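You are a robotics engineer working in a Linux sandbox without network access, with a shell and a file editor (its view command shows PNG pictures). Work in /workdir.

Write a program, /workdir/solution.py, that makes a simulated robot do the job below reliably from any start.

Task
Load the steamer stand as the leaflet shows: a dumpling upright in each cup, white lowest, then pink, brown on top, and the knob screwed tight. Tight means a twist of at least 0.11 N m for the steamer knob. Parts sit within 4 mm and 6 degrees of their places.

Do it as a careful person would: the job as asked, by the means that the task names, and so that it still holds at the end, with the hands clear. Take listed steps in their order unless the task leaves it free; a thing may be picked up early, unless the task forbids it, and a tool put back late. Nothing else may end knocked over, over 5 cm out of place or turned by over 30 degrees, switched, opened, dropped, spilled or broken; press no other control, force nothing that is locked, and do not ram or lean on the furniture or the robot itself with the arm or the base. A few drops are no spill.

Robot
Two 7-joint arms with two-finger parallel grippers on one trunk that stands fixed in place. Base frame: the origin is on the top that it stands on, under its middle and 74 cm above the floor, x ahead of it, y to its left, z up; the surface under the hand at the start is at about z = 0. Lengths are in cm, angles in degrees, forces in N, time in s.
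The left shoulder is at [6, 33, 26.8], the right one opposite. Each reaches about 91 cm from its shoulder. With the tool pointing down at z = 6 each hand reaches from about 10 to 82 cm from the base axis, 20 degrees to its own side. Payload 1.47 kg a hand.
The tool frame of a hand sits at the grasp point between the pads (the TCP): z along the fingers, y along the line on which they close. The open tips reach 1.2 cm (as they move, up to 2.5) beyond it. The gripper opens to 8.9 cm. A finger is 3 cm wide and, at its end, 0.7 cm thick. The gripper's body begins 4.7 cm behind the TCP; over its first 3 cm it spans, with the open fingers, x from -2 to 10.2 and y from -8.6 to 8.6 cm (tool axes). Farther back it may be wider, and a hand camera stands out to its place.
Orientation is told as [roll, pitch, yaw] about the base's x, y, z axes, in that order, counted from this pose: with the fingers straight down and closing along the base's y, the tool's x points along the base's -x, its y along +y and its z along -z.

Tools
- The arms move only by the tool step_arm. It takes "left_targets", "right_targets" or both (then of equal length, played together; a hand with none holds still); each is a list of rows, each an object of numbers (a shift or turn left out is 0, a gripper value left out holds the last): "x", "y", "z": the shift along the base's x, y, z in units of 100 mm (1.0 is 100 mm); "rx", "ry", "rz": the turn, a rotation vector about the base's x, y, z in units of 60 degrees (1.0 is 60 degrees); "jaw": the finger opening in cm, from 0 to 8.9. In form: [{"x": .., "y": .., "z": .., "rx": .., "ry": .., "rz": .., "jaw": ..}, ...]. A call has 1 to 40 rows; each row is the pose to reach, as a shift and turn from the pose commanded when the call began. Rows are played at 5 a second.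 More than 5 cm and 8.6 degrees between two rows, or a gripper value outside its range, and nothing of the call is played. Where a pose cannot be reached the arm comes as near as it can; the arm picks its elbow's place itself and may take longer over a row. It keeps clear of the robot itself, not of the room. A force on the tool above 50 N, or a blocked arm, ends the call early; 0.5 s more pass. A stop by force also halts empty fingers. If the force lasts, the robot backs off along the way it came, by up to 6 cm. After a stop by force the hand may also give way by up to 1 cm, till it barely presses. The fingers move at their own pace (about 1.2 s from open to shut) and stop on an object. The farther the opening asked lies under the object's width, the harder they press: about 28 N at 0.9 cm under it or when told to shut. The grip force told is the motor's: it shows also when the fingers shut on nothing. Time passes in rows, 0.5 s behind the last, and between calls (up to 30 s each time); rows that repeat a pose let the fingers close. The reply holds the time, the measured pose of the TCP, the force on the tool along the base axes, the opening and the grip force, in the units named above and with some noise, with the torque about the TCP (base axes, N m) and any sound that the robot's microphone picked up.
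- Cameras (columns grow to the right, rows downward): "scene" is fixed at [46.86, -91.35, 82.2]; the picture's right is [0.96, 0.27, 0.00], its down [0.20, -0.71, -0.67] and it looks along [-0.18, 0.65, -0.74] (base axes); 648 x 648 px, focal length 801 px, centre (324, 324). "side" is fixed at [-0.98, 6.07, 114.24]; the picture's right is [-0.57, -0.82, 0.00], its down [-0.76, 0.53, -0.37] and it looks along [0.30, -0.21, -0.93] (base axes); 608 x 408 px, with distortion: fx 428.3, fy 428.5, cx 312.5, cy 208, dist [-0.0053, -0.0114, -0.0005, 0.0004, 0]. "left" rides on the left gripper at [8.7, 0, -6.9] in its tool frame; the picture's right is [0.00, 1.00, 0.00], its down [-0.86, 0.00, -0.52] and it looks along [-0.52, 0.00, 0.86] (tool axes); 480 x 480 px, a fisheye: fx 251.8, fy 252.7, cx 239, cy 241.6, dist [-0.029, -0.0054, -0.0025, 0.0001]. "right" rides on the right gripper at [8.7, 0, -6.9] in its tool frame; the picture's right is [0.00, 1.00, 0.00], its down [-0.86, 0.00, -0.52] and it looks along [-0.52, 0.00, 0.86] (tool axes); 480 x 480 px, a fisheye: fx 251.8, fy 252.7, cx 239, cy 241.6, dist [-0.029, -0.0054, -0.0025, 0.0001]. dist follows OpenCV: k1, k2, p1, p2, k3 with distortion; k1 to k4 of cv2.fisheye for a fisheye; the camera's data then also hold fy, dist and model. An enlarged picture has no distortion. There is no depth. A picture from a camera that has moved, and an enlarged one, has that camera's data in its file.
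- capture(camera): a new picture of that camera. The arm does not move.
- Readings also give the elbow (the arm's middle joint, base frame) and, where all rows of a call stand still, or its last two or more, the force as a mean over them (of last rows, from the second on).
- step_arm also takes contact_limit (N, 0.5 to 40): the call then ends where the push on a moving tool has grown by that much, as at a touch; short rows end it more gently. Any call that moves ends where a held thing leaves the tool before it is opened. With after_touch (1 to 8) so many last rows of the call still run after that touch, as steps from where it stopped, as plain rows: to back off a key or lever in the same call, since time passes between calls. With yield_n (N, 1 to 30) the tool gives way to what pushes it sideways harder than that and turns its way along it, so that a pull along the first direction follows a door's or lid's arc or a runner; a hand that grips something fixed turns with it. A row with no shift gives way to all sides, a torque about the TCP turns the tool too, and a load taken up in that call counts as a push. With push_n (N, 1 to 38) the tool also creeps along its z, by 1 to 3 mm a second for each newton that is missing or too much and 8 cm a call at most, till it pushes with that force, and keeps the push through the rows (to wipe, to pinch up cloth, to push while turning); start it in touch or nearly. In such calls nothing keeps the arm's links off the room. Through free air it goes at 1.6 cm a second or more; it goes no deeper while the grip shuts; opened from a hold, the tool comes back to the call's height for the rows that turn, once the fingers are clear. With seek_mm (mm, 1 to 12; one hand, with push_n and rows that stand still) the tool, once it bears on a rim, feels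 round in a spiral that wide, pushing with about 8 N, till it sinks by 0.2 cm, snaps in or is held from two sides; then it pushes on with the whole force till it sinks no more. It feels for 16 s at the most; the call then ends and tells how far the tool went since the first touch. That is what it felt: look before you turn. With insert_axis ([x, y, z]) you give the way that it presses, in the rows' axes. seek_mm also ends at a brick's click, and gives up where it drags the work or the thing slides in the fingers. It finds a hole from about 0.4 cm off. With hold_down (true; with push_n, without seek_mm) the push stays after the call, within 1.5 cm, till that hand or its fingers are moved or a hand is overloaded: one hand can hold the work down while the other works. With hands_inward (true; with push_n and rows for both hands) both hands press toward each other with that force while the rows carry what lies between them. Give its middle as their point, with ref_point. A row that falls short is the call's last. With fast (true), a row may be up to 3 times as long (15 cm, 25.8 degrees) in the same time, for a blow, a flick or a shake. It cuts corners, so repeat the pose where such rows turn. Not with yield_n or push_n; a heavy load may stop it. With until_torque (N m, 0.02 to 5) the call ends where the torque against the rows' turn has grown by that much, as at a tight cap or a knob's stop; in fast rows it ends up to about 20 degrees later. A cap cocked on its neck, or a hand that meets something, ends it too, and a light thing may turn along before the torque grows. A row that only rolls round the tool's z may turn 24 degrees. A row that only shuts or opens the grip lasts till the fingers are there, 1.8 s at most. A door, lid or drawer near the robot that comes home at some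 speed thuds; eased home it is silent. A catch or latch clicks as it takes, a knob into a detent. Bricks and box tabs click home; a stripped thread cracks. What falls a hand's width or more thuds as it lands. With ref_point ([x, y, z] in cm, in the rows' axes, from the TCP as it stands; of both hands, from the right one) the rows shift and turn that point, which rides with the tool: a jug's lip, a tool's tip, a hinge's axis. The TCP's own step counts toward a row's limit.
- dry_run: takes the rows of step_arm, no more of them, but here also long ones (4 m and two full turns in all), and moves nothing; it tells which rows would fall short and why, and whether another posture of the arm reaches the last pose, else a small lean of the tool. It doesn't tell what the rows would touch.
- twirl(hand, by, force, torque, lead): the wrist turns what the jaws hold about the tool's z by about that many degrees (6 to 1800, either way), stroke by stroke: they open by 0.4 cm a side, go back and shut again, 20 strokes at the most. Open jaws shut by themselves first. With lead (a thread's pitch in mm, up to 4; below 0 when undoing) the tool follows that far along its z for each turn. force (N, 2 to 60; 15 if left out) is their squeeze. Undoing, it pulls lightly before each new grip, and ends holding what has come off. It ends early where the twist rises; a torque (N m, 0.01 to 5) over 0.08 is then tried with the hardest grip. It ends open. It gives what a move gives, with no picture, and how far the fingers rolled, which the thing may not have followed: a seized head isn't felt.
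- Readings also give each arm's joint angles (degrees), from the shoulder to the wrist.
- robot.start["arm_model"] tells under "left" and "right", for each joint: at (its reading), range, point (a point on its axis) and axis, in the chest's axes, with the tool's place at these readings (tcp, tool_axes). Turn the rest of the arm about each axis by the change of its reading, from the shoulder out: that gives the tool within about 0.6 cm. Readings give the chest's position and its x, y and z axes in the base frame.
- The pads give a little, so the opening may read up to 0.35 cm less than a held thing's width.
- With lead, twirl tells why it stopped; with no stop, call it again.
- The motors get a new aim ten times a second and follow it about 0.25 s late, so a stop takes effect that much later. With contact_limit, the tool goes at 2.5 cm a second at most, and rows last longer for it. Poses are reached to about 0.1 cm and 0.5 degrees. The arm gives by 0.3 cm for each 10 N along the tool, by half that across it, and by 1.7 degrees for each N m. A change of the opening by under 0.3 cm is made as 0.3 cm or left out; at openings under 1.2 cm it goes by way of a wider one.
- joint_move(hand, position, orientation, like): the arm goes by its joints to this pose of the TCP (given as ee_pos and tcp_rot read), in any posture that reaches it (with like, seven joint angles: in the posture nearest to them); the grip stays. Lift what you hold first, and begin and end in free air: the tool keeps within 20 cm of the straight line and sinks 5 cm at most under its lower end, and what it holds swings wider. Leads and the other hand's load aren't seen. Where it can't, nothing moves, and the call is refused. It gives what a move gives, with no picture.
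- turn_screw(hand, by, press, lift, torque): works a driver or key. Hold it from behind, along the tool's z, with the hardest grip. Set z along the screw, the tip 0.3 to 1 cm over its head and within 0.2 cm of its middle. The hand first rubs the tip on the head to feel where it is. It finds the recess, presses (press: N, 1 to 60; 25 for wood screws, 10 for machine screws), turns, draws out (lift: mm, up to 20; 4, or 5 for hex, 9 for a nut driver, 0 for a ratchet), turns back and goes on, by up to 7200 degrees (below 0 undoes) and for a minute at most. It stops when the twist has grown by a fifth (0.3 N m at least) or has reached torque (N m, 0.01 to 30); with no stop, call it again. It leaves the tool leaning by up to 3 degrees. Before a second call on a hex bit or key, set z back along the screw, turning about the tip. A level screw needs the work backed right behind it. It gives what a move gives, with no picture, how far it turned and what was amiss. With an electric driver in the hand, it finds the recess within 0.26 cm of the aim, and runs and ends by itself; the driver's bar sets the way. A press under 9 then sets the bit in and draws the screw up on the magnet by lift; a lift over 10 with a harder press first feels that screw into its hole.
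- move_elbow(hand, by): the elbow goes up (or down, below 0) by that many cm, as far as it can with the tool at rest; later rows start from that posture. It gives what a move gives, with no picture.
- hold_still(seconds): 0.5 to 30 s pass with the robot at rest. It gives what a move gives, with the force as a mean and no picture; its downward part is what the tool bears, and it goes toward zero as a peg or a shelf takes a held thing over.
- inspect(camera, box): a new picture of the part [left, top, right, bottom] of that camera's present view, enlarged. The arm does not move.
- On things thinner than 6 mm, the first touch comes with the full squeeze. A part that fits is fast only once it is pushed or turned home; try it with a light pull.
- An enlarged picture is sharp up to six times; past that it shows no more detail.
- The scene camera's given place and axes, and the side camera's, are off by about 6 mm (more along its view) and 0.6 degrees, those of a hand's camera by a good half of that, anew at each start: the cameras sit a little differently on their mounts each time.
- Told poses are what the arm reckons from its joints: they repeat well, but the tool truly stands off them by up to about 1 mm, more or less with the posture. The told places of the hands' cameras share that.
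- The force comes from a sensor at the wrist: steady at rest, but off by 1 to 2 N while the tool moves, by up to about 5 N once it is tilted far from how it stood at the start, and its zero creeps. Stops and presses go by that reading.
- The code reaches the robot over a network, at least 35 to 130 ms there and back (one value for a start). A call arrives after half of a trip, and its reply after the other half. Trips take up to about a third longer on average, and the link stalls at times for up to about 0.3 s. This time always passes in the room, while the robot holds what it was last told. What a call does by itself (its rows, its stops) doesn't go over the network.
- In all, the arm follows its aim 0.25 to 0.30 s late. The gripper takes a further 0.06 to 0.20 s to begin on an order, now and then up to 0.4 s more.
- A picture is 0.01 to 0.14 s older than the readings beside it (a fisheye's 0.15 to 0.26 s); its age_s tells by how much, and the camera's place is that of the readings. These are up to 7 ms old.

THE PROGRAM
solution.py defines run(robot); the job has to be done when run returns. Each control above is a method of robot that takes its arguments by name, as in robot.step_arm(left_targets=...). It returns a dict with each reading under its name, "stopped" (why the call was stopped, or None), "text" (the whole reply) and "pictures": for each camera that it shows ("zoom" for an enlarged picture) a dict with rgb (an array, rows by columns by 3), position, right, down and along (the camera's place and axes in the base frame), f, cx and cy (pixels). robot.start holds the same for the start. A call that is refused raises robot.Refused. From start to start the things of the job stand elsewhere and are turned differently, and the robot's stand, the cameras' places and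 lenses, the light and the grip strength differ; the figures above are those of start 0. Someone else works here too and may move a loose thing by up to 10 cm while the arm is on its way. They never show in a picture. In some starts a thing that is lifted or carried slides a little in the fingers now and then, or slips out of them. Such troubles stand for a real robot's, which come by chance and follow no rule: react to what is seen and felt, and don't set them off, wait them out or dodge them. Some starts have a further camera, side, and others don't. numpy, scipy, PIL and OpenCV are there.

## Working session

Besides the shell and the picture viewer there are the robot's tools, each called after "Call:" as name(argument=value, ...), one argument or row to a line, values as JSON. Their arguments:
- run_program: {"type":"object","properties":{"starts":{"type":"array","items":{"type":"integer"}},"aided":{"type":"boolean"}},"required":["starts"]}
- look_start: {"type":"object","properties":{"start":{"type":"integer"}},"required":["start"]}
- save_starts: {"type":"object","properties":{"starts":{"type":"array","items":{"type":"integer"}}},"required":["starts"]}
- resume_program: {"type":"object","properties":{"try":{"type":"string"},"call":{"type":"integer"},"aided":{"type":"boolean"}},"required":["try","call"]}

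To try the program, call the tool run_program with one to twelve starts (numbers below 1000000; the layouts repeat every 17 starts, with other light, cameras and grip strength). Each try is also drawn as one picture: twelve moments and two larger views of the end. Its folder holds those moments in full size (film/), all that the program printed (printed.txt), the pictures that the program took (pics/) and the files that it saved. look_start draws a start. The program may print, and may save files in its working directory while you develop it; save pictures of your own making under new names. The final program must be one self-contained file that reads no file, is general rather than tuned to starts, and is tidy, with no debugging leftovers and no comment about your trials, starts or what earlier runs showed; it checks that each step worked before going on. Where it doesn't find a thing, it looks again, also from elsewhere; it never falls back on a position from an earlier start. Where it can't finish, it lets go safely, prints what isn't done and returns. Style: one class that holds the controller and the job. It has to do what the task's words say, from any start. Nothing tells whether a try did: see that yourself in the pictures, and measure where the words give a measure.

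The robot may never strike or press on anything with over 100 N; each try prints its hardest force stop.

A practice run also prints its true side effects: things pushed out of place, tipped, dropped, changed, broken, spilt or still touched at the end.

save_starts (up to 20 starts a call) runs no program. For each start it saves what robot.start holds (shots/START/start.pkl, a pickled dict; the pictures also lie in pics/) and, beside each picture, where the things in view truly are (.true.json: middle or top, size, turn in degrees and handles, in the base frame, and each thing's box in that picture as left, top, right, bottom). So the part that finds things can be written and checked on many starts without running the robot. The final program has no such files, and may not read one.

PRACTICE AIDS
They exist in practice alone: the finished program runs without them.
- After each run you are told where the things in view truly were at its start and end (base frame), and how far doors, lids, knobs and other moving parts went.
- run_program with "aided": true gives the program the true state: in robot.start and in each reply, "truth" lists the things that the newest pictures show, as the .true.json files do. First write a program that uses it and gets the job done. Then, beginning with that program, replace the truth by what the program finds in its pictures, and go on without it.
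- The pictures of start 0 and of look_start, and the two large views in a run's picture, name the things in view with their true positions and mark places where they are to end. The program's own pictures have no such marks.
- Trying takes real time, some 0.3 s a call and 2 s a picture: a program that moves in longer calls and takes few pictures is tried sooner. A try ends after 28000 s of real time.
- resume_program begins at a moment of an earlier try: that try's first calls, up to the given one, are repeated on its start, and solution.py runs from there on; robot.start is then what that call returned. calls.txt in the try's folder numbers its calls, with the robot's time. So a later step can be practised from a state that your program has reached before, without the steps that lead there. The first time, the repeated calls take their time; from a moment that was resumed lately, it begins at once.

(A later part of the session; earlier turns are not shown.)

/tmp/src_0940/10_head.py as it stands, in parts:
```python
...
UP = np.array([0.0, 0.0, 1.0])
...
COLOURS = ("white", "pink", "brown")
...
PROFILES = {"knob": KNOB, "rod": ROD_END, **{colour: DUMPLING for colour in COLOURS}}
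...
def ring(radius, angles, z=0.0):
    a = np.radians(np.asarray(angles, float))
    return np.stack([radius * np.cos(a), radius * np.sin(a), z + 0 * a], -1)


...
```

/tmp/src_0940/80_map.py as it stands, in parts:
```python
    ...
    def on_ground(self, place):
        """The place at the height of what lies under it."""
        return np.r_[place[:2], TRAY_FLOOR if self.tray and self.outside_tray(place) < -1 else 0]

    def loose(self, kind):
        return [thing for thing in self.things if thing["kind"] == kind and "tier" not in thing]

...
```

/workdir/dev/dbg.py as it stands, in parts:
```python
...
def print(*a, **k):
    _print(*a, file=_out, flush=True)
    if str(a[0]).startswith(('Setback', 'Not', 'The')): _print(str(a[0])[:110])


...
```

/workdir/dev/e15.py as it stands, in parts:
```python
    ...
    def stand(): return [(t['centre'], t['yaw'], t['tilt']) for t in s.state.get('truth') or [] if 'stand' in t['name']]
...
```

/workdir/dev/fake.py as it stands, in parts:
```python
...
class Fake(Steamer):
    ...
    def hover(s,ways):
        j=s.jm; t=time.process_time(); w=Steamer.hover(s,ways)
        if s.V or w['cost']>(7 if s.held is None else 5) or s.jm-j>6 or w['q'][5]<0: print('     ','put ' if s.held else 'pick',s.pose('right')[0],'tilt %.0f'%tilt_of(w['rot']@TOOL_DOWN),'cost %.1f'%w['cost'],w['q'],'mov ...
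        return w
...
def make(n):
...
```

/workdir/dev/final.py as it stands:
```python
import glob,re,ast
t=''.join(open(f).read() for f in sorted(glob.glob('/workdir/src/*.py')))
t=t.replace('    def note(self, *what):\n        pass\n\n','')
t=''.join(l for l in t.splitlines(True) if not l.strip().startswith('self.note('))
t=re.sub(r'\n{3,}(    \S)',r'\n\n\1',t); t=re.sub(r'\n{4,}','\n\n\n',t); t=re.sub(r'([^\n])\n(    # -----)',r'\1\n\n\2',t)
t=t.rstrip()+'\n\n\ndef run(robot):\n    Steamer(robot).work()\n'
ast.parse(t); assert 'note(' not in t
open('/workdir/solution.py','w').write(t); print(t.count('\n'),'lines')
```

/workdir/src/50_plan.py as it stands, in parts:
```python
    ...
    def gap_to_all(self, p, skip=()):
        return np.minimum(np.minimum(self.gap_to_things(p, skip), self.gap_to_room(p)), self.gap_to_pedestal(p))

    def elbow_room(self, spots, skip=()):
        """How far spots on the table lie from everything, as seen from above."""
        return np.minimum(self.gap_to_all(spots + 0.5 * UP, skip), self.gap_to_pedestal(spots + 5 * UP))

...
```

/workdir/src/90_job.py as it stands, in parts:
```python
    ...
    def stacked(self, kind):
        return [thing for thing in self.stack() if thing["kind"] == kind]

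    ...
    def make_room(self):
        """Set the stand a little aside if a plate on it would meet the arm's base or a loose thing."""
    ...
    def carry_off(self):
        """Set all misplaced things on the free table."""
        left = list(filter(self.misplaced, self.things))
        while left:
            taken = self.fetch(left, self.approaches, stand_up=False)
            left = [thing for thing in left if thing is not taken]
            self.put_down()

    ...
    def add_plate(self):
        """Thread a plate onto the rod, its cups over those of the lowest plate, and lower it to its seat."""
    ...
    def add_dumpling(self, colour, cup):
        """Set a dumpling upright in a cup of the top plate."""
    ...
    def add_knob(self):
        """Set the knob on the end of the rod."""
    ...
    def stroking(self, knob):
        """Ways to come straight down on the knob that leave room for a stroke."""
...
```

```bash
cd /workdir; cat > dev/t27.py <<'E'
exec(open('/workdir/dev/fake.py').read().split("if __name__=='__main__'")[0])
import io,contextlib
for seed in range(int(sys.argv[1]),int(sys.argv[2])):
    g=np.random.default_rng(seed); n=seed%17; s=make(n); moved=[]
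    pick=[s.stand,s.loose('plate')[g.integers(3)]]+list(g.choice([t for t in s.things if t['kind'] in PROFILES],3,replace=False))
    for t in pick:
        R={'stand':6.2,'plate':7.8}.get(t['kind'],1.8)
        for _ in range(200):
            p=t['place']*[1,1,0]+ring(g.uniform(4,10),g.uniform(0,360)); b=s.blocks; s.blocks=b[1:5]
            ok=s.gap_to_all(p[None]+0.3*UP,[t])[0]>R+0.8 and p[0]>2+R and p[1]<s.border+2-R and s.elbow_room(p[None],[t])[0]>R; s.blocks=b
            if ok: moved.append('%s%s'%(t['kind'][:2],p[:2])); t['place']=s.on_ground(p); break
    out=io.StringIO(); t0=time.process_time(); res='ok'
    with contextlib.redirect_stdout(out):
      try:
        for c in COLOURS:
            cup='plate'; s.carry_off(); s.make_room(); s.carry_off(); s.add_plate()
            for cup in range(4):
                if s.loose(c): s.add_dumpling(c,cup)
        if s.loose('knob'):
            c='knob'; s.add_knob(); s.hover(s.stroking(s.stacked('knob')[0]))
      except Setback as e: res='SETBACK %s %s %s held %s stand %s %s'%(e,c,cup,s.held and s.held['kind'],s.stand['place'],[t['place'][:2] for t in s.loose(c)])
    print(seed,n,res,' '.join(moved) if res!='ok' else moved[0],'room %.1f'%s.elbow_room(s.stand['place'][None],s.things)[0],'noroute',out.getvalue().count('no route'),'cpu %.0f'%(time.process_time()-t0),flush=True)
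E
(python dev/t27.py 0 34 > /tmp/a.txt 2>&1 &  python dev/t27.py 34 68 > /tmp/b.txt 2>&1; wait); cat /tmp/a.txt /tmp/b.txt | grep -c " ok "; cat /tmp/a.txt /tmp/b.txt | grep -v " ok "; cat /tmp/a.txt /tmp/b.txt | grep " ok " | grep "room [0-7]\."
```

```text
68
```

```bash
cd /workdir; ls runs/047_start51; cat > dev/ends.py <<'E'
import glob,sys,cv2,numpy as np
ims=[]
for r in sorted(glob.glob('/workdir/runs/%s_*'%sys.argv[1])):
    P=sorted(glob.glob(r+'/pics/*_zoom.png'),key=lambda p:int(p.split('/')[-1].split('_')[0]))
    for p in P[-2:]:
        im=cv2.resize(cv2.imread(p),(250,250),interpolation=cv2.INTER_AREA); cv2.putText(im,r.split('start')[-1],(5,22),0,0.8,(0,255,255),2); ims.append(im)
while len(ims)%6: ims.append(0*ims[0])
cv2.imwrite('/tmp/v.png',np.vstack([np.hstack(ims[i:i+6]) for i in range(0,len(ims),6)]))
E
python dev/ends.py 047
```

```text
calls.txt
film
film.png
pics
printed.txt
solution.py
```

View /tmp/v.png

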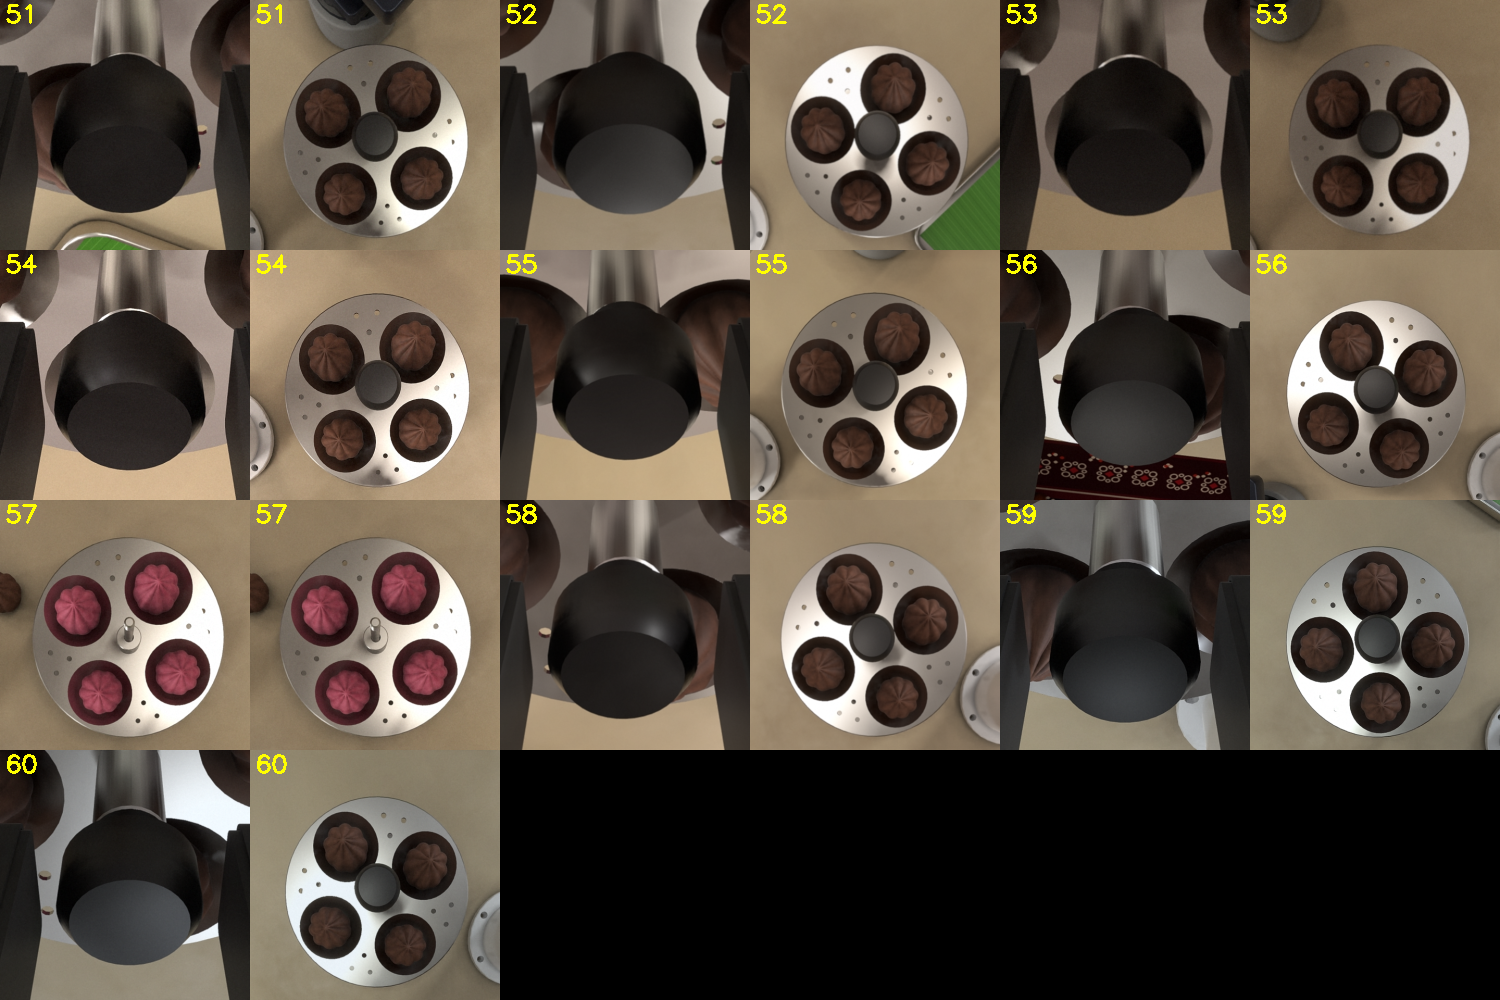

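```bash
cd /workdir; python dev/final.py; awk 'length>120{print FNR": "$0}' solution.py; cp solution.py dev/final_v2.py
```

```text
1916 lines
```

Call:
run_program(
  starts=[57,61,62,63,64,65,66,67,68,69,70,71],
)

```text
start 57: the program ran to its end; ended at 891 s after 675 calls; force stops 0; side effects: none; picture: runs/048_start57/film.png
truly, at the start (base frame, cm): steamer stand middle [21.1, -15.1, 8.1], turned -140.0 degrees; steamer plate middle [22.9, 15.3, 2.3], turned -76.0 degrees; white dumpling middle [12.1, -41.9, 1.6], turned 85.0 degrees; white dumpling middle [48.8, -30.0, 1.6], turned 132.0 degrees; white dumpling middle [37.0, -20.1, 1.6], turned 162.0 degrees; white dumpling middle [32.6, -38.7, 2.0], turned -119.0 degrees; steamer plate middle [50.3, 16.6, 2.3], turned -83.0 degrees; pink dumpling middle [38.9, -38.8, 2.0], turned -173.0 degrees; pink dumpling middle [25.0, -41.1, 2.0], turned -166.0 degrees; pink dumpling middle [40.5, -27.5, 1.6], turned -32.0 degrees; pink dumpling middle [55.5, -52.8, 1.6], turned 128.0 degrees; steamer plate middle [42.1, -4.4, 2.3], turned 6.0 degrees; brown dumpling middle [8.1, -16.6, 1.6], turned 77.0 degrees; brown dumpling middle [39.9, -56.2, 1.6], turned -173.0 degrees; brown dumpling middle [61.8, -46.2, 1.6], turned 85.0 degrees; brown dumpling middle [44.6, -50.9, 2.0], turned 163.0 degrees
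truly, at the end (base frame, cm): steamer stand middle [21.0, -15.0, 8.1], turned -145.0 degrees; steamer plate middle [21.1, -15.0, 8.1], turned -6.0 degrees; white dumpling middle [25.8, -15.4, 3.1], turned -134.0 degrees; white dumpling middle [21.5, -10.2, 3.1], turned -151.0 degrees; white dumpling middle [16.3, -14.6, 3.1], turned -50.0 degrees; steamer plate middle [21.1, -15.0, 12.7], turned 175.0 degrees; pink dumpling middle [20.5, -19.7, 7.7], turned -179.0 degrees; pink dumpling middle [16.5, -14.5, 7.7], turned -75.0 degrees; pink dumpling middle [21.5, -10.5, 7.7], turned -42.0 degrees; pink dumpling middle [25.8, -15.4, 7.7], turned 121.0 degrees; steamer plate middle [21.0, -15.0, 3.5], turned 85.0 degrees; brown dumpling middle [20.7, -19.6, 12.3], turned -38.0 degrees; brown dumpling middle [21.6, -10.2, 12.3], turned -178.0 degrees; brown dumpling middle [16.3, -14.6, 12.3], turned -130.0 degrees; brown dumpling middle [25.7, -15.5, 12.3], turned 107.0 degrees; steamer knob middle [21.0, -15.0, 16.3], turned -1.0 degrees
The steamer stand is loaded, and its knob is tightened to 0.24 N m.

start 61: the program ran to its end; ended at 951 s after 689 calls; force stops 0; side effects: none; picture: runs/048_start61/film.png
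truly, at the start (base frame, cm): steamer stand middle [26.4, -17.4, 8.1], turned -91.0 degrees; steamer plate middle [24.1, 2.2, 2.3], turned 2.0 degrees; white dumpling middle [24.7, -31.7, 1.6], turned -5.0 degrees; white dumpling middle [41.9, -29.7, 1.6], turned 79.0 degrees; white dumpling middle [31.5, -34.8, 1.6], turned -2.0 degrees; white dumpling middle [20.4, -47.1, 1.6], turned 13.0 degrees; steamer plate middle [42.3, 11.3, 2.3], turned -92.0 degrees; pink dumpling middle [16.6, -34.6, 1.6], turned -127.0 degrees; pink dumpling middle [32.3, -28.2, 1.6], turned 56.0 degrees; pink dumpling middle [45.8, -39.1, 2.0], turned 33.0 degrees; pink dumpling middle [47.6, -22.5, 1.6], turned 29.0 degrees; steamer plate middle [45.5, -7.2, 2.3], turned -50.0 degrees; brown dumpling middle [30.1, -41.4, 2.0], turned -154.0 degrees; brown dumpling middle [39.6, -39.6, 2.0], turned -87.0 degrees; brown dumpling middle [14.3, -41.7, 1.6], turned -178.0 degrees; brown dumpling middle [62.6, -51.9, 1.6], turned 92.0 degrees
truly, at the end (base frame, cm): steamer stand middle [26.4, -17.5, 8.1], turned -103.0 degrees; steamer plate middle [26.3, -17.5, 3.5], turned -27.0 degrees; white dumpling middle [30.5, -19.7, 3.1], turned 48.0 degrees; white dumpling middle [22.2, -15.4, 3.1], turned 156.0 degrees; white dumpling middle [28.5, -13.3, 3.1], turned 74.0 degrees; white dumpling middle [24.2, -21.7, 3.1], turned -22.0 degrees; steamer plate middle [26.4, -17.4, 12.7], turned -118.0 degrees; pink dumpling middle [22.2, -15.4, 7.7], turned -32.0 degrees; pink dumpling middle [28.5, -13.2, 7.7], turned 127.0 degrees; pink dumpling middle [30.7, -19.6, 7.7], turned 139.0 degrees; pink dumpling middle [24.3, -21.5, 7.7], turned -68.0 degrees; steamer plate middle [26.4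, -17.5, 8.1], turned -26.0 degrees; brown dumpling middle [28.6, -13.3, 12.3], turned -55.0 degrees; brown dumpling middle [22.4, -15.3, 12.3], turned -84.0 degrees; brown dumpling middle [24.1, -21.6, 12.3], turned -126.0 degrees; brown dumpling middle [30.5, -19.6, 12.3], turned 173.0 degrees
The steamer stand is loaded, and its knob is tightened to 0.28 N m.

start 62: the program ran to its end; ended at 924 s after 693 calls; force stops 0; side effects: none; picture: runs/048_start62/film.png
truly, at the start (base frame, cm): steamer stand middle [23.5, -29.2, 8.1], turned -177.0 degrees; steamer plate middle [19.5, -1.2, 2.3], turned 95.0 degrees; white dumpling middle [29.6, -49.0, 2.0], turned -71.0 degrees; white dumpling middle [21.4, -17.7, 1.6], turned -131.0 degrees; white dumpling middle [43.4, -50.8, 2.0], turned -95.0 degrees; white dumpling middle [41.3, -41.8, 1.6], turned -34.0 degrees; steamer plate middle [50.0, 0.9, 2.3], turned -79.0 degrees; pink dumpling middle [29.6, -55.0, 2.0], turned 32.0 degrees; pink dumpling middle [35.4, -32.9, 1.6], turned 96.0 degrees; pink dumpling middle [49.2, -41.9, 1.6], turned 12.0 degrees; pink dumpling middle [10.9, -41.5, 1.6], turned -134.0 degrees; steamer plate middle [42.8, -18.4, 2.3], turned -45.0 degrees; brown dumpling middle [55.1, -57.4, 1.6], turned 76.0 degrees; brown dumpling middle [54.0, -68.7, 1.6], turned -115.0 degrees; brown dumpling middle [7.5, -52.0, 1.6], turned 157.0 degrees; brown dumpling middle [16.9, -59.2, 1.6], turned -141.0 degrees
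truly, at the end (base frame, cm): steamer stand middle [23.6, -29.1, 8.1], turned 177.0 degrees; steamer plate middle [23.6, -29.1, 8.1], turned 55.0 degrees; white dumpling middle [21.0, -32.8, 3.1], turned -11.0 degrees; white dumpling middle [19.7, -26.5, 3.1], turned -151.0 degrees; white dumpling middle [26.5, -25.1, 3.1], turned 14.0 degrees; white dumpling middle [27.4, -31.8, 3.1], turned -16.0 degrees; steamer plate middle [23.6, -29.1, 12.7], turned -35.0 degrees; pink dumpling middle [21.0, -33.0, 7.7], turned -10.0 degrees; pink dumpling middle [27.5, -31.7, 7.7], turned 84.0 degrees; pink dumpling middle [19.9, -26.4, 7.7], turned 139.0 degrees; steamer plate middle [23.6, -29.1, 3.5], turned 55.0 degrees; brown dumpling middle [20.9, -32.9, 12.3], turned -173.0 degrees; brown dumpling middle [27.3, -31.7, 12.3], turned 165.0 degrees; brown dumpling middle [26.3, -25.3, 12.3], turned -118.0 degrees; brown dumpling middle [19.8, -26.5, 12.3], turned -58.0 degrees; steamer knob middle [23.6, -29.1, 16.3], turned 151.0 degrees
Setback: the pink dumpling is not where it was.
The steamer stand is loaded, and its knob is tightened to 0.28 N m.

start 63: the program ran to its end; ended at 1017 s after 790 calls; force stops 0; side effects: none; picture: runs/048_start63/film.png
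truly, at the start (base frame, cm): steamer stand middle [19.0, -27.1, 8.1], turned -93.0 degrees; steamer plate middle [21.1, -6.8, 2.3], turned -119.0 degrees; white dumpling middle [24.3, -56.4, 2.0], turned 155.0 degrees; white dumpling middle [3.5, -56.0, 1.6], turned -110.0 degrees; white dumpling middle [31.3, -75.5, 1.6], turned -95.0 degrees; white dumpling middle [22.7, -38.0, 1.6], turned -25.0 degrees; steamer plate middle [44.4, -3.2, 2.3], turned -97.0 degrees; pink dumpling middle [56.8, -62.0, 1.6], turned -172.0 degrees; pink dumpling middle [44.2, -45.0, 1.6], turned -60.0 degrees; pink dumpling middle [19.9, -48.2, 1.6], turned 5.0 degrees; pink dumpling middle [27.1, -69.7, 2.0], turned -41.0 degrees; steamer plate middle [45.5, -22.2, 2.3], turned -50.0 degrees; brown dumpling middle [29.9, -44.3, 1.6], turned 42.0 degrees; brown dumpling middle [40.5, -68.5, 2.0], turned -27.0 degrees; brown dumpling middle [33.5, -62.0, 2.0], turned -102.0 degrees; brown dumpling middle [40.3, -62.2, 2.0], turned 60.0 degrees
truly, at the end (base frame, cm): steamer stand middle [29.5, -26.9, 8.1], turned -107.0 degrees; steamer plate middle [29.5, -26.9, 8.1], turned 135.0 degrees; white dumpling middle [26.3, -23.5, 3.1], turned 18.0 degrees; white dumpling middle [26.2, -30.1, 3.1], turned 123.0 degrees; white dumpling middle [32.9, -30.3, 3.1], turned -45.0 degrees; steamer plate middle [29.5, -26.9, 12.7], turned -45.0 degrees; pink dumpling middle [26.1, -30.2, 7.7], turned -124.0 degrees; pink dumpling middle [32.7, -23.4, 7.7], turned -43.0 degrees; pink dumpling middle [32.7, -30.1, 7.7], turned 66.0 degrees; pink dumpling middle [26.1, -23.5, 7.7], turned -52.0 degrees; steamer plate middle [29.4, -26.9, 3.5], turned -136.0 degrees; brown dumpling middle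 [26.0, -23.5, 12.3], turned 72.0 degrees; brown dumpling middle [32.7, -23.5, 12.3], turned -65.0 degrees; brown dumpling middle [26.1, -30.0, 12.3], turned -71.0 degrees; brown dumpling middle [32.6, -30.0, 12.3], turned 112.0 degrees; steamer knob middle [29.5, -26.9, 16.3], turned -145.0 degrees
Setback: the stand is not where it was.
The steamer stand is loaded, and its knob is tightened to 0.31 N m.

start 64: the program ran to its end; ended at 914 s after 684 calls; force stops 0; side effects: none; picture: runs/048_start64/film.png
truly, at the start (base frame, cm): steamer stand middle [19.0, -6.0, 8.1], turned -18.0 degrees; steamer plate middle [23.3, 12.6, 2.3], turned -91.0 degrees; white dumpling middle [44.5, -17.9, 1.6], turned -96.0 degrees; white dumpling middle [50.4, -17.0, 1.6], turned 149.0 degrees; white dumpling middle [17.3, -45.6, 1.6], turned -175.0 degrees; white dumpling middle [39.7, -55.2, 1.6], turned 126.0 degrees; steamer plate middle [51.3, 16.6, 2.3], turned -86.0 degrees; pink dumpling middle [33.4, -55.8, 1.6], turned -4.0 degrees; pink dumpling middle [26.5, -18.0, 1.6], turned 40.0 degrees; pink dumpling middle [62.2, -43.5, 1.6], turned 80.0 degrees; pink dumpling middle [24.5, -40.8, 2.0], turned 168.0 degrees; steamer plate middle [45.5, -2.2, 2.3], turned -50.0 degrees; brown dumpling middle [43.5, -24.0, 1.6], turned -19.0 degrees; brown dumpling middle [44.3, -37.7, 2.0], turned -67.0 degrees; brown dumpling middle [30.6, -43.9, 2.0], turned 88.0 degrees; brown dumpling middle [23.6, -25.5, 1.6], turned -111.0 degrees
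truly, at the end (base frame, cm): steamer stand middle [19.0, -5.9, 8.1], turned -19.0 degrees; steamer plate middle [19.0, -6.0, 3.5], turned -46.0 degrees; white dumpling middle [22.3, -2.7, 3.1], turned -95.0 degrees; white dumpling middle [15.8, -2.6, 3.1], turned 105.0 degrees; white dumpling middle [15.7, -9.2, 3.1], turned -175.0 degrees; white dumpling middle [22.5, -9.2, 3.1], turned 35.0 degrees; steamer plate middle [19.0, -6.0, 12.7], turned 135.0 degrees; pink dumpling middle [15.7, -2.6, 7.7], turned 13.0 degrees; pink dumpling middle [22.2, -9.3, 7.7], turned 76.0 degrees; pink dumpling middle [15.6, -9.2, 7.7], turned -22.0 degrees; pink dumpling middle [22.3, -2.5, 7.7], turned -137.0 degrees; steamer plate middle [19.0, -5.9, 8.1], turned -135.0 degrees; brown dumpling middle [22.3, -9.3, 12.3], turned 15.0 degrees; brown dumpling middle [15.7, -2.7, 12.3], turned -1.0 degrees; brown dumpling middle [22.2, -2.7, 12.3], turned 179.0 degrees; brown dumpling middle [15.7, -9.4, 12.3], turned -56.0 degrees
The steamer stand is loaded, and its knob is tightened to 0.24 N m.

start 65: the program ran to its end; ended at 958 s after 779 calls; force stops 0; side effects: none; picture: runs/048_start65/film.png
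truly, at the start (base frame, cm): steamer stand middle [23.3, -35.1, 8.1], turned 101.0 degrees; steamer plate middle [18.0, -7.7, 2.3], turned 46.0 degrees; white dumpling middle [27.3, -69.8, 2.0], turned 179.0 degrees; white dumpling middle [10.7, -46.9, 1.6], turned 20.0 degrees; white dumpling middle [31.2, -77.0, 1.6], turned -141.0 degrees; white dumpling middle [5.3, -54.6, 1.6], turned 102.0 degrees; steamer plate middle [42.0, -5.1, 2.3], turned -54.0 degrees; pink dumpling middle [39.1, -65.2, 2.0], turned -50.0 degrees; pink dumpling middle [42.3, -54.8, 2.0], turned -144.0 degrees; pink dumpling middle [25.3, -47.1, 1.6], turned 103.0 degrees; pink dumpling middle [30.1, -60.5, 2.0], turned -22.0 degrees; steamer plate middle [41.2, -27.5, 2.3], turned 176.0 degrees; brown dumpling middle [62.1, -64.1, 1.6], turned -97.0 degrees; brown dumpling middle [20.5, -56.1, 1.6], turned -152.0 degrees; brown dumpling middle [54.8, -69.1, 1.6], turned -104.0 degrees; brown dumpling middle [45.9, -42.6, 1.6], turned 136.0 degrees
truly, at the end (base frame, cm): steamer stand middle [23.5, -34.9, 8.1], turned 93.0 degrees; steamer plate middle [23.5, -34.9, 8.1], turned 38.0 degrees; white dumpling middle [26.4, -38.6, 3.1], turned 100.0 degrees; white dumpling middle [20.7, -31.2, 3.1], turned 132.0 degrees; white dumpling middle [27.3, -32.1, 3.1], turned 137.0 degrees; steamer plate middle [23.5, -34.9, 12.7], turned -55.0 degrees; pink dumpling middle [26.3, -38.5, 7.7], turned -43.0 degrees; pink dumpling middle [19.8, -37.7, 7.7], turned 69.0 degrees; pink dumpling middle [27.3, -32.0, 7.7], turned 163.0 degrees; pink dumpling middle [20.6, -31.2, 7.7], turned 78.0 degrees; steamer plate middle [23.5, -34.9, 3.5], turned -142.0 degrees; brown dumpling middle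 [26.1, -38.8, 12.3], turned 3.0 degrees; brown dumpling middle [27.2, -32.3, 12.3], turned -165.0 degrees; brown dumpling middle [19.6, -37.6, 12.3], turned 11.0 degrees; brown dumpling middle [20.8, -31.0, 12.3], turned 171.0 degrees; steamer knob middle [23.5, -34.9, 16.3], turned 151.0 degrees
Setback: the white dumpling is not where it was.
Setback: the arm finds no way there.
The steamer stand is loaded, and its knob is tightened to 0.27 N m.

start 66: the program ran to its end; ended at 1076 s after 818 calls; force stops 0; side effects: none; picture: runs/048_start66/film.png
truly, at the start (base frame, cm): steamer stand middle [24.1, -12.2, 8.1], turned -45.0 degrees; steamer plate middle [27.3, 7.7, 2.3], turned -90.0 degrees; white dumpling middle [31.9, -30.3, 1.6], turned -29.0 degrees; white dumpling middle [35.6, -36.8, 1.6], turned 141.0 degrees; white dumpling middle [57.0, -64.6, 1.6], turned 147.0 degrees; white dumpling middle [25.7, -58.4, 2.0], turned 13.0 degrees; steamer plate middle [46.3, 6.0, 2.3], turned -93.0 degrees; pink dumpling middle [7.5, -45.3, 1.6], turned 137.0 degrees; pink dumpling middle [43.0, -34.8, 1.6], turned -137.0 degrees; pink dumpling middle [25.5, -30.0, 1.6], turned -29.0 degrees; pink dumpling middle [47.4, -28.7, 1.6], turned -166.0 degrees; steamer plate middle [45.5, -12.2, 2.3], turned -50.0 degrees; brown dumpling middle [37.1, -51.7, 2.0], turned -100.0 degrees; brown dumpling middle [27.6, -51.9, 2.0], turned 11.0 degrees; brown dumpling middle [27.9, -66.2, 1.6], turned 93.0 degrees; brown dumpling middle [41.2, -44.9, 2.0], turned -56.0 degrees
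truly, at the end (base frame, cm): steamer stand middle [24.1, -12.3, 8.1], turned -50.0 degrees; steamer plate middle [24.1, -12.3, 3.5], turned -5.0 degrees; white dumpling middle [24.5, -7.8, 3.1], turned 9.0 degrees; white dumpling middle [19.4, -12.0, 3.1], turned -121.0 degrees; white dumpling middle [28.7, -12.8, 3.1], turned 103.0 degrees; white dumpling middle [23.7, -16.9, 3.1], turned -93.0 degrees; steamer plate middle [24.0, -12.3, 12.7], turned 85.0 degrees; pink dumpling middle [23.7, -16.9, 7.7], turned -160.0 degrees; pink dumpling middle [19.4, -12.2, 7.7], turned -47.0 degrees; pink dumpling middle [28.7, -12.6, 7.7], turned -10.0 degrees; pink dumpling middle [24.4, -7.5, 7.7], turned -102.0 degrees; steamer plate middle [24.0, -12.4, 8.1], turned -94.0 degrees; brown dumpling middle [24.4, -7.7, 12.3], turned -47.0 degrees; brown dumpling middle [28.6, -12.7, 12.3], turned 21.0 degrees; brown dumpling middle [19.4, -11.9, 12.3], turned 64.0 degrees; brown dumpling middle [23.6, -17.0, 12.3], turned -71.0 degrees
Setback: the fingers did not get hold of the white dumpling.
Setback: the hand was stopped: stopped in row 7 (right hand): the held thing left the tool; the commanded pose is now the measured one.
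Setback: the hand was stopped: stopped in row 5 (right hand): the held thing left the tool; the commanded pose is now the measured one.
The steamer stand is loaded, and its knob is tightened to 0.25 N m.

start 67: the program ran to its end; ended at 1025 s after 763 calls; force stops 0; side effects: none; picture: runs/048_start67/film.png
truly, at the start (base frame, cm): steamer stand middle [27.5, -36.4, 8.1], turned -88.0 degrees; steamer plate middle [11.4, -16.6, 2.3], turned 10.0 degrees; white dumpling middle [16.4, -31.6, 1.6], turned 34.0 degrees; white dumpling middle [48.5, -61.9, 2.0], turned -59.0 degrees; white dumpling middle [9.0, -61.4, 1.6], turned -89.0 degrees; white dumpling middle [33.1, -62.7, 2.0], turned 177.0 degrees; steamer plate middle [43.6, -2.3, 2.3], turned -82.0 degrees; pink dumpling middle [17.9, -64.3, 1.6], turned 112.0 degrees; pink dumpling middle [30.4, -55.9, 2.0], turned 164.0 degrees; pink dumpling middle [36.1, -47.2, 1.6], turned -125.0 degrees; pink dumpling middle [31.5, -75.8, 1.6], turned -3.0 degrees; steamer plate middle [45.5, -22.2, 2.3], turned -50.0 degrees; brown dumpling middle [16.0, -45.3, 1.6], turned 177.0 degrees; brown dumpling middle [66.3, -59.8, 1.6], turned 46.0 degrees; brown dumpling middle [9.8, -44.3, 1.6], turned -141.0 degrees; brown dumpling middle [60.1, -69.4, 1.6], turned -63.0 degrees
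truly, at the end (base frame, cm): steamer stand middle [27.4, -36.4, 8.1], turned -93.0 degrees; steamer plate middle [27.4, -36.4, 8.1], turned 24.0 degrees; white dumpling middle [29.3, -40.7, 3.1], turned 27.0 degrees; white dumpling middle [23.2, -38.3, 3.1], turned -105.0 degrees; white dumpling middle [31.5, -34.6, 3.1], turned -134.0 degrees; steamer plate middle [27.4, -36.4, 12.7], turned -66.0 degrees; pink dumpling middle [23.2, -38.1, 7.7], turned 68.0 degrees; pink dumpling middle [25.5, -32.2, 7.7], turned -75.0 degrees; pink dumpling middle [31.8, -34.4, 7.7], turned -74.0 degrees; pink dumpling middle [29.3, -40.6, 7.7], turned -72.0 degrees; steamer plate middle [27.4, -36.4, 3.5], turned -156.0 degrees; brown dumpling middle [31.5, -34.5, 12.3], turned -106.0 degrees; brown dumpling middle [23.2, -38.2, 12.3], turned 113.0 degrees; brown dumpling middle [25.5, -32.0, 12.3], turned -88.0 degrees; brown dumpling middle [29.3, -40.7, 12.3], turned 72.0 degrees; steamer knob middle [27.4, -36.4, 16.3], turned 159.0 degrees
Setback: the white dumpling is not where it was.
The steamer stand is loaded, and its knob is tightened to 0.27 N m.

start 68: the program ran to its end; ended at 1117 s after 882 calls; force stops 0; side effects: none; picture: runs/048_start68/film.png
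truly, at the start (base frame, cm): steamer stand middle [13.7, -10.9, 8.1], turned 18.0 degrees; steamer plate middle [18.6, 13.0, 2.3], turned -64.0 degrees; white dumpling middle [12.8, -22.5, 1.6], turned 114.0 degrees; white dumpling middle [55.4, -48.2, 1.6], turned 118.0 degrees; white dumpling middle [30.7, -56.9, 1.6], turned -24.0 degrees; white dumpling middle [37.8, -35.9, 2.0], turned -145.0 degrees; steamer plate middle [47.7, 16.5, 2.3], turned -70.0 degrees; pink dumpling middle [49.7, -17.5, 1.6], turned 71.0 degrees; pink dumpling middle [27.0, -29.3, 1.6], turned -90.0 degrees; pink dumpling middle [43.8, -22.8, 1.6], turned 77.0 degrees; pink dumpling middle [37.4, -21.6, 1.6], turned -112.0 degrees; steamer plate middle [45.5, -2.2, 2.3], turned -50.0 degrees; brown dumpling middle [29.0, -40.1, 2.0], turned -43.0 degrees; brown dumpling middle [47.2, -44.2, 2.0], turned -29.0 degrees; brown dumpling middle [33.9, -46.2, 2.0], turned -96.0 degrees; brown dumpling middle [19.7, -48.8, 1.6], turned -107.0 degrees
truly, at the end (base frame, cm): steamer stand middle [13.3, -10.6, 8.1], turned 7.0 degrees; steamer plate middle [13.2, -10.6, 3.5], turned 4.0 degrees; white dumpling middle [12.8, -5.9, 3.1], turned 62.0 degrees; white dumpling middle [17.8, -10.3, 3.1], turned -167.0 degrees; white dumpling middle [13.6, -15.3, 3.1], turned 180.0 degrees; white dumpling middle [8.5, -11.0, 3.1], turned -85.0 degrees; steamer plate middle [13.3, -10.7, 12.7], turned 4.0 degrees; pink dumpling middle [8.7, -10.9, 7.7], turned 105.0 degrees; pink dumpling middle [13.6, -15.2, 7.7], turned -14.0 degrees; pink dumpling middle [12.9, -6.0, 7.7], turned 115.0 degrees; pink dumpling middle [18.0, -10.3, 7.7], turned -98.0 degrees; steamer plate middle [13.2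, -10.7, 8.1], turned -176.0 degrees; brown dumpling middle [12.9, -6.1, 12.3], turned 42.0 degrees; brown dumpling middle [17.8, -10.3, 12.3], turned 3.0 degrees; brown dumpling middle [8.5, -10.9, 12.3], turned -25.0 degrees; brown dumpling middle [13.5, -15.4, 12.3], turned -95.0 degrees
Setback: the white dumpling is not where it was.
Setback: the white dumpling is not where it was.
Setback: the white dumpling is not where it was.
Setback: the arm finds no way there.
Setback: the brown dumpling is not where it was.
The steamer stand is loaded, and its knob is tightened to 0.32 N m.

start 69: the program ran to its end; ended at 1052 s after 798 calls; force stops 0; side effects: none; picture: runs/048_start69/film.png
truly, at the start (base frame, cm): steamer stand middle [21.4, -33.4, 8.1], turned -54.0 degrees; steamer plate middle [12.9, -11.7, 2.3], turned 3.0 degrees; white dumpling middle [17.9, -46.3, 1.6], turned -122.0 degrees; white dumpling middle [7.7, -63.2, 1.6], turned 178.0 degrees; white dumpling middle [57.4, -63.2, 1.6], turned -162.0 degrees; white dumpling middle [28.9, -60.3, 2.0], turned -9.0 degrees; steamer plate middle [42.9, -2.3, 2.3], turned -88.0 degrees; pink dumpling middle [35.3, -60.6, 2.0], turned -102.0 degrees; pink dumpling middle [41.0, -55.5, 2.0], turned -163.0 degrees; pink dumpling middle [27.3, -75.5, 1.6], turned 75.0 degrees; pink dumpling middle [28.5, -65.9, 2.0], turned -58.0 degrees; steamer plate middle [41.8, -27.8, 2.3], turned -87.0 degrees; brown dumpling middle [63.8, -68.4, 1.6], turned 27.0 degrees; brown dumpling middle [38.8, -44.3, 1.6], turned 160.0 degrees; brown dumpling middle [11.8, -54.0, 1.6], turned -171.0 degrees; brown dumpling middle [41.1, -69.9, 2.0], turned -176.0 degrees
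truly, at the end (base frame, cm): steamer stand middle [22.9, -32.9, 8.1], turned -60.0 degrees; steamer plate middle [22.9, -32.9, 8.1], turned -46.0 degrees; white dumpling middle [26.1, -36.3, 3.1], turned -87.0 degrees; white dumpling middle [19.9, -29.2, 3.1], turned -63.0 degrees; white dumpling middle [19.4, -35.9, 3.1], turned -56.0 degrees; white dumpling middle [26.5, -29.7, 3.1], turned 52.0 degrees; steamer plate middle [23.0, -32.9, 12.7], turned -47.0 degrees; pink dumpling middle [26.4, -29.6, 7.7], turned -69.0 degrees; pink dumpling middle [26.3, -36.2, 7.7], turned 96.0 degrees; pink dumpling middle [19.7, -36.1, 7.7], turned -56.0 degrees; pink dumpling middle [19.5, -29.5, 7.7], turned 18.0 degrees; steamer plate middle [22.9, -32.8, 3.5], turned -139.0 degrees; brown dumpling middle [26.3, -36.2, 12.3], turned -168.0 degrees; brown dumpling middle [26.5, -29.5, 12.3], turned -174.0 degrees; brown dumpling middle [19.8, -29.4, 12.3], turned -102.0 degrees; brown dumpling middle [19.7, -36.0, 12.3], turned 83.0 degrees
Setback: the white dumpling is not where it was.
Setback: the white dumpling is not where it was.
The steamer stand is loaded, and its knob is tightened to 0.24 N m.

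start 70: the program ran to its end; ended at 1062 s after 807 calls; force stops 0; side effects: none; picture: runs/048_start70/film.png
truly, at the start (base frame, cm): steamer stand middle [19.5, -10.3, 8.1], turned -56.0 degrees; steamer plate middle [20.3, 11.7, 2.3], turned 172.0 degrees; white dumpling middle [47.3, -15.8, 1.6], turned -60.0 degrees; white dumpling middle [27.6, -37.1, 2.0], turned 50.0 degrees; white dumpling middle [38.1, -26.5, 1.6], turned -162.0 degrees; white dumpling middle [43.5, -48.1, 2.0], turned 128.0 degrees; steamer plate middle [46.2, 16.7, 2.3], turned -81.0 degrees; pink dumpling middle [46.0, -25.5, 1.6], turned -49.0 degrees; pink dumpling middle [33.1, -50.4, 2.0], turned 63.0 degrees; pink dumpling middle [15.5, -24.6, 1.6], turned -152.0 degrees; pink dumpling middle [34.9, -34.1, 2.0], turned 103.0 degrees; steamer plate middle [41.6, -1.7, 2.3], turned -17.0 degrees; brown dumpling middle [28.5, -24.1, 1.6], turned -161.0 degrees; brown dumpling middle [56.7, -56.2, 1.6], turned 116.0 degrees; brown dumpling middle [15.9, -50.4, 1.6], turned -128.0 degrees; brown dumpling middle [40.3, -55.0, 1.6], turned 25.0 degrees
truly, at the end (base frame, cm): steamer stand middle [19.6, -10.2, 8.1], turned -60.0 degrees; steamer plate middle [19.6, -10.1, 3.5], turned 175.0 degrees; white dumpling middle [19.2, -14.7, 3.1], turned -130.0 degrees; white dumpling middle [14.9, -9.8, 3.1], turned 159.0 degrees; white dumpling middle [20.0, -5.5, 3.1], turned -105.0 degrees; white dumpling middle [24.4, -10.5, 3.1], turned 116.0 degrees; steamer plate middle [19.6, -10.1, 12.7], turned -5.0 degrees; pink dumpling middle [15.1, -9.7, 7.7], turned -13.0 degrees; pink dumpling middle [19.2, -14.7, 7.7], turned -50.0 degrees; pink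 dumpling middle [24.3, -10.3, 7.7], turned -134.0 degrees; pink dumpling middle [20.0, -5.5, 7.7], turned -136.0 degrees; steamer plate middle [19.6, -10.1, 8.1], turned -95.0 degrees; brown dumpling middle [20.0, -5.4, 12.3], turned -133.0 degrees; brown dumpling middle [19.2, -14.9, 12.3], turned 118.0 degrees; brown dumpling middle [24.5, -10.4, 12.3], turned -64.0 degrees; brown dumpling middle [14.9, -9.7, 12.3], turned 3.0 degrees
Setback: the hand was stopped: stopped in row 8 (right hand): the held thing left the tool; the commanded pose is now the measured one.
The steamer stand is loaded, and its knob is tightened to 0.23 N m.

start 71: the program ran to its end; ended at 917 s after 717 calls; force stops 0; side effects: none; picture: runs/048_start71/film.png
truly, at the start (base frame, cm): steamer stand middle [17.6, -17.1, 8.1], turned -37.0 degrees; steamer plate middle [21.3, 7.2, 2.3], turned 93.0 degrees; white dumpling middle [25.7, -31.4, 1.6], turned 140.0 degrees; white dumpling middle [46.3, -29.9, 1.6], turned -114.0 degrees; white dumpling middle [32.7, -59.0, 2.0], turned -65.0 degrees; white dumpling middle [15.5, -33.3, 1.6], turned 136.0 degrees; steamer plate middle [45.8, 6.9, 2.3], turned -99.0 degrees; pink dumpling middle [57.1, -56.7, 1.6], turned -52.0 degrees; pink dumpling middle [16.3, -42.7, 1.6], turned 58.0 degrees; pink dumpling middle [36.9, -65.4, 1.6], turned -114.0 degrees; pink dumpling middle [32.2, -35.4, 1.6], turned 41.0 degrees; steamer plate middle [42.8, -13.1, 2.3], turned -55.0 degrees; brown dumpling middle [13.5, -50.4, 1.6], turned 64.0 degrees; brown dumpling middle [41.1, -58.1, 2.0], turned 38.0 degrees; brown dumpling middle [39.7, -31.2, 1.6], turned 25.0 degrees; brown dumpling middle [17.9, -60.8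, 1.6], turned 160.0 degrees
truly, at the end (base frame, cm): steamer stand middle [17.3, -17.3, 8.1], turned -48.0 degrees; steamer plate middle [17.4, -17.2, 3.5], turned 94.0 degrees; white dumpling middle [22.1, -16.7, 3.1], turned -167.0 degrees; white dumpling middle [17.1, -12.6, 3.1], turned -132.0 degrees; white dumpling middle [12.6, -17.5, 3.1], turned -51.0 degrees; white dumpling middle [17.6, -21.8, 3.1], turned 153.0 degrees; steamer plate middle [17.3, -17.2, 12.7], turned 3.0 degrees; pink dumpling middle [17.7, -21.9, 7.7], turned -164.0 degrees; pink dumpling middle [17.0, -12.4, 7.7], turned 145.0 degrees; pink dumpling middle [12.8, -17.5, 7.7], turned -110.0 degrees; pink dumpling middle [21.9, -16.8, 7.7], turned 113.0 degrees; steamer plate middle [17.3, -17.2, 8.1], turned -86.0 degrees; brown dumpling middle [17.6, -21.9, 12.3], turned 135.0 degrees; brown dumpling middle [17.1, -12.6, 12.3], turned 12.0 degrees; brown dumpling middle [12.6, -17.5, 12.3], turned 80.0 degrees; brown dumpling middle [21.8, -17.1, 12.3], turned -168.0 degrees
Setback: the white dumpling is not where it was.
The steamer stand is loaded, and its knob is tightened to 0.23 N m.
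```

```bash
cd /workdir && cmp solution.py dev/final_v2.py && echo same && cat dev/ends.py && python dev/ends.py 048 && ls runs | tail -15
```

```text
same
import glob,sys,cv2,numpy as np
ims=[]
for r in sorted(glob.glob('/workdir/runs/%s_*'%sys.argv[1])):
    P=sorted(glob.glob(r+'/pics/*_zoom.png'),key=lambda p:int(p.split('/')[-1].split('_')[0]))
    for p in P[-2:]:
        im=cv2.resize(cv2.imread(p),(250,250),interpolation=cv2.INTER_AREA); cv2.putText(im,r.split('start')[-1],(5,22),0,0.8,(0,255,255),2); ims.append(im)
while len(ims)%6: ims.append(0*ims[0])
cv2.imwrite('/tmp/v.png',np.vstack([np.hstack(ims[i:i+6]) for i in range(0,len(ims),6)]))
047_start58
047_start59
047_start60
048_start57
048_start61
048_start62
048_start63
048_start64
048_start65
048_start66
048_start67
048_start68
048_start69
048_start70
048_start71
```

View /tmp/v.png

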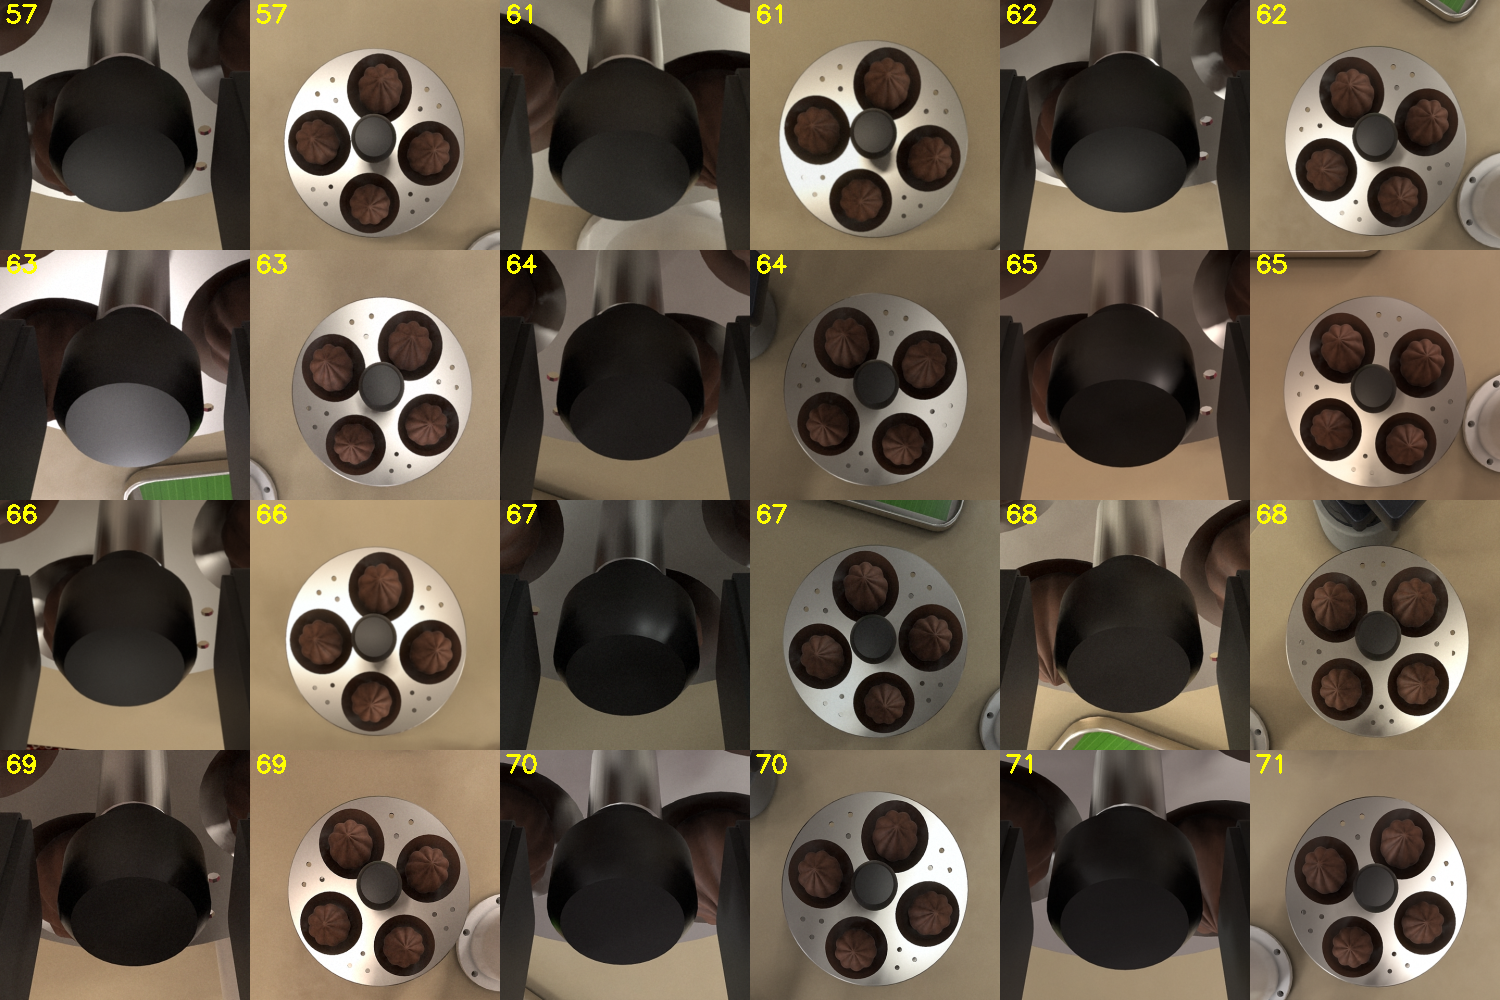

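```bash
cd /workdir && for s in 63 65 68 69; do echo == $s; cat runs/048_start$s/printed.txt; ls runs/048_start$s; done
```

```text
== 63
Setback: the stand is not where it was.
The steamer stand is loaded, and its knob is tightened to 0.31 N m.
calls.txt
film
film.png
pics
printed.txt
solution.py
== 65
Setback: the white dumpling is not where it was.
Setback: the arm finds no way there.
The steamer stand is loaded, and its knob is tightened to 0.27 N m.
calls.txt
film
film.png
pics
printed.txt
solution.py
== 68
Setback: the white dumpling is not where it was.
Setback: the white dumpling is not where it was.
Setback: the white dumpling is not where it was.
Setback: the arm finds no way there.
Setback: the brown dumpling is not where it was.
The steamer stand is loaded, and its knob is tightened to 0.32 N m.
calls.txt
film
film.png
pics
printed.txt
solution.py
== 69
Setback: the white dumpling is not where it was.
Setback: the white dumpling is not where it was.
The steamer stand is loaded, and its knob is tightened to 0.24 N m.
calls.txt
film
film.png
pics
printed.txt
solution.py
```

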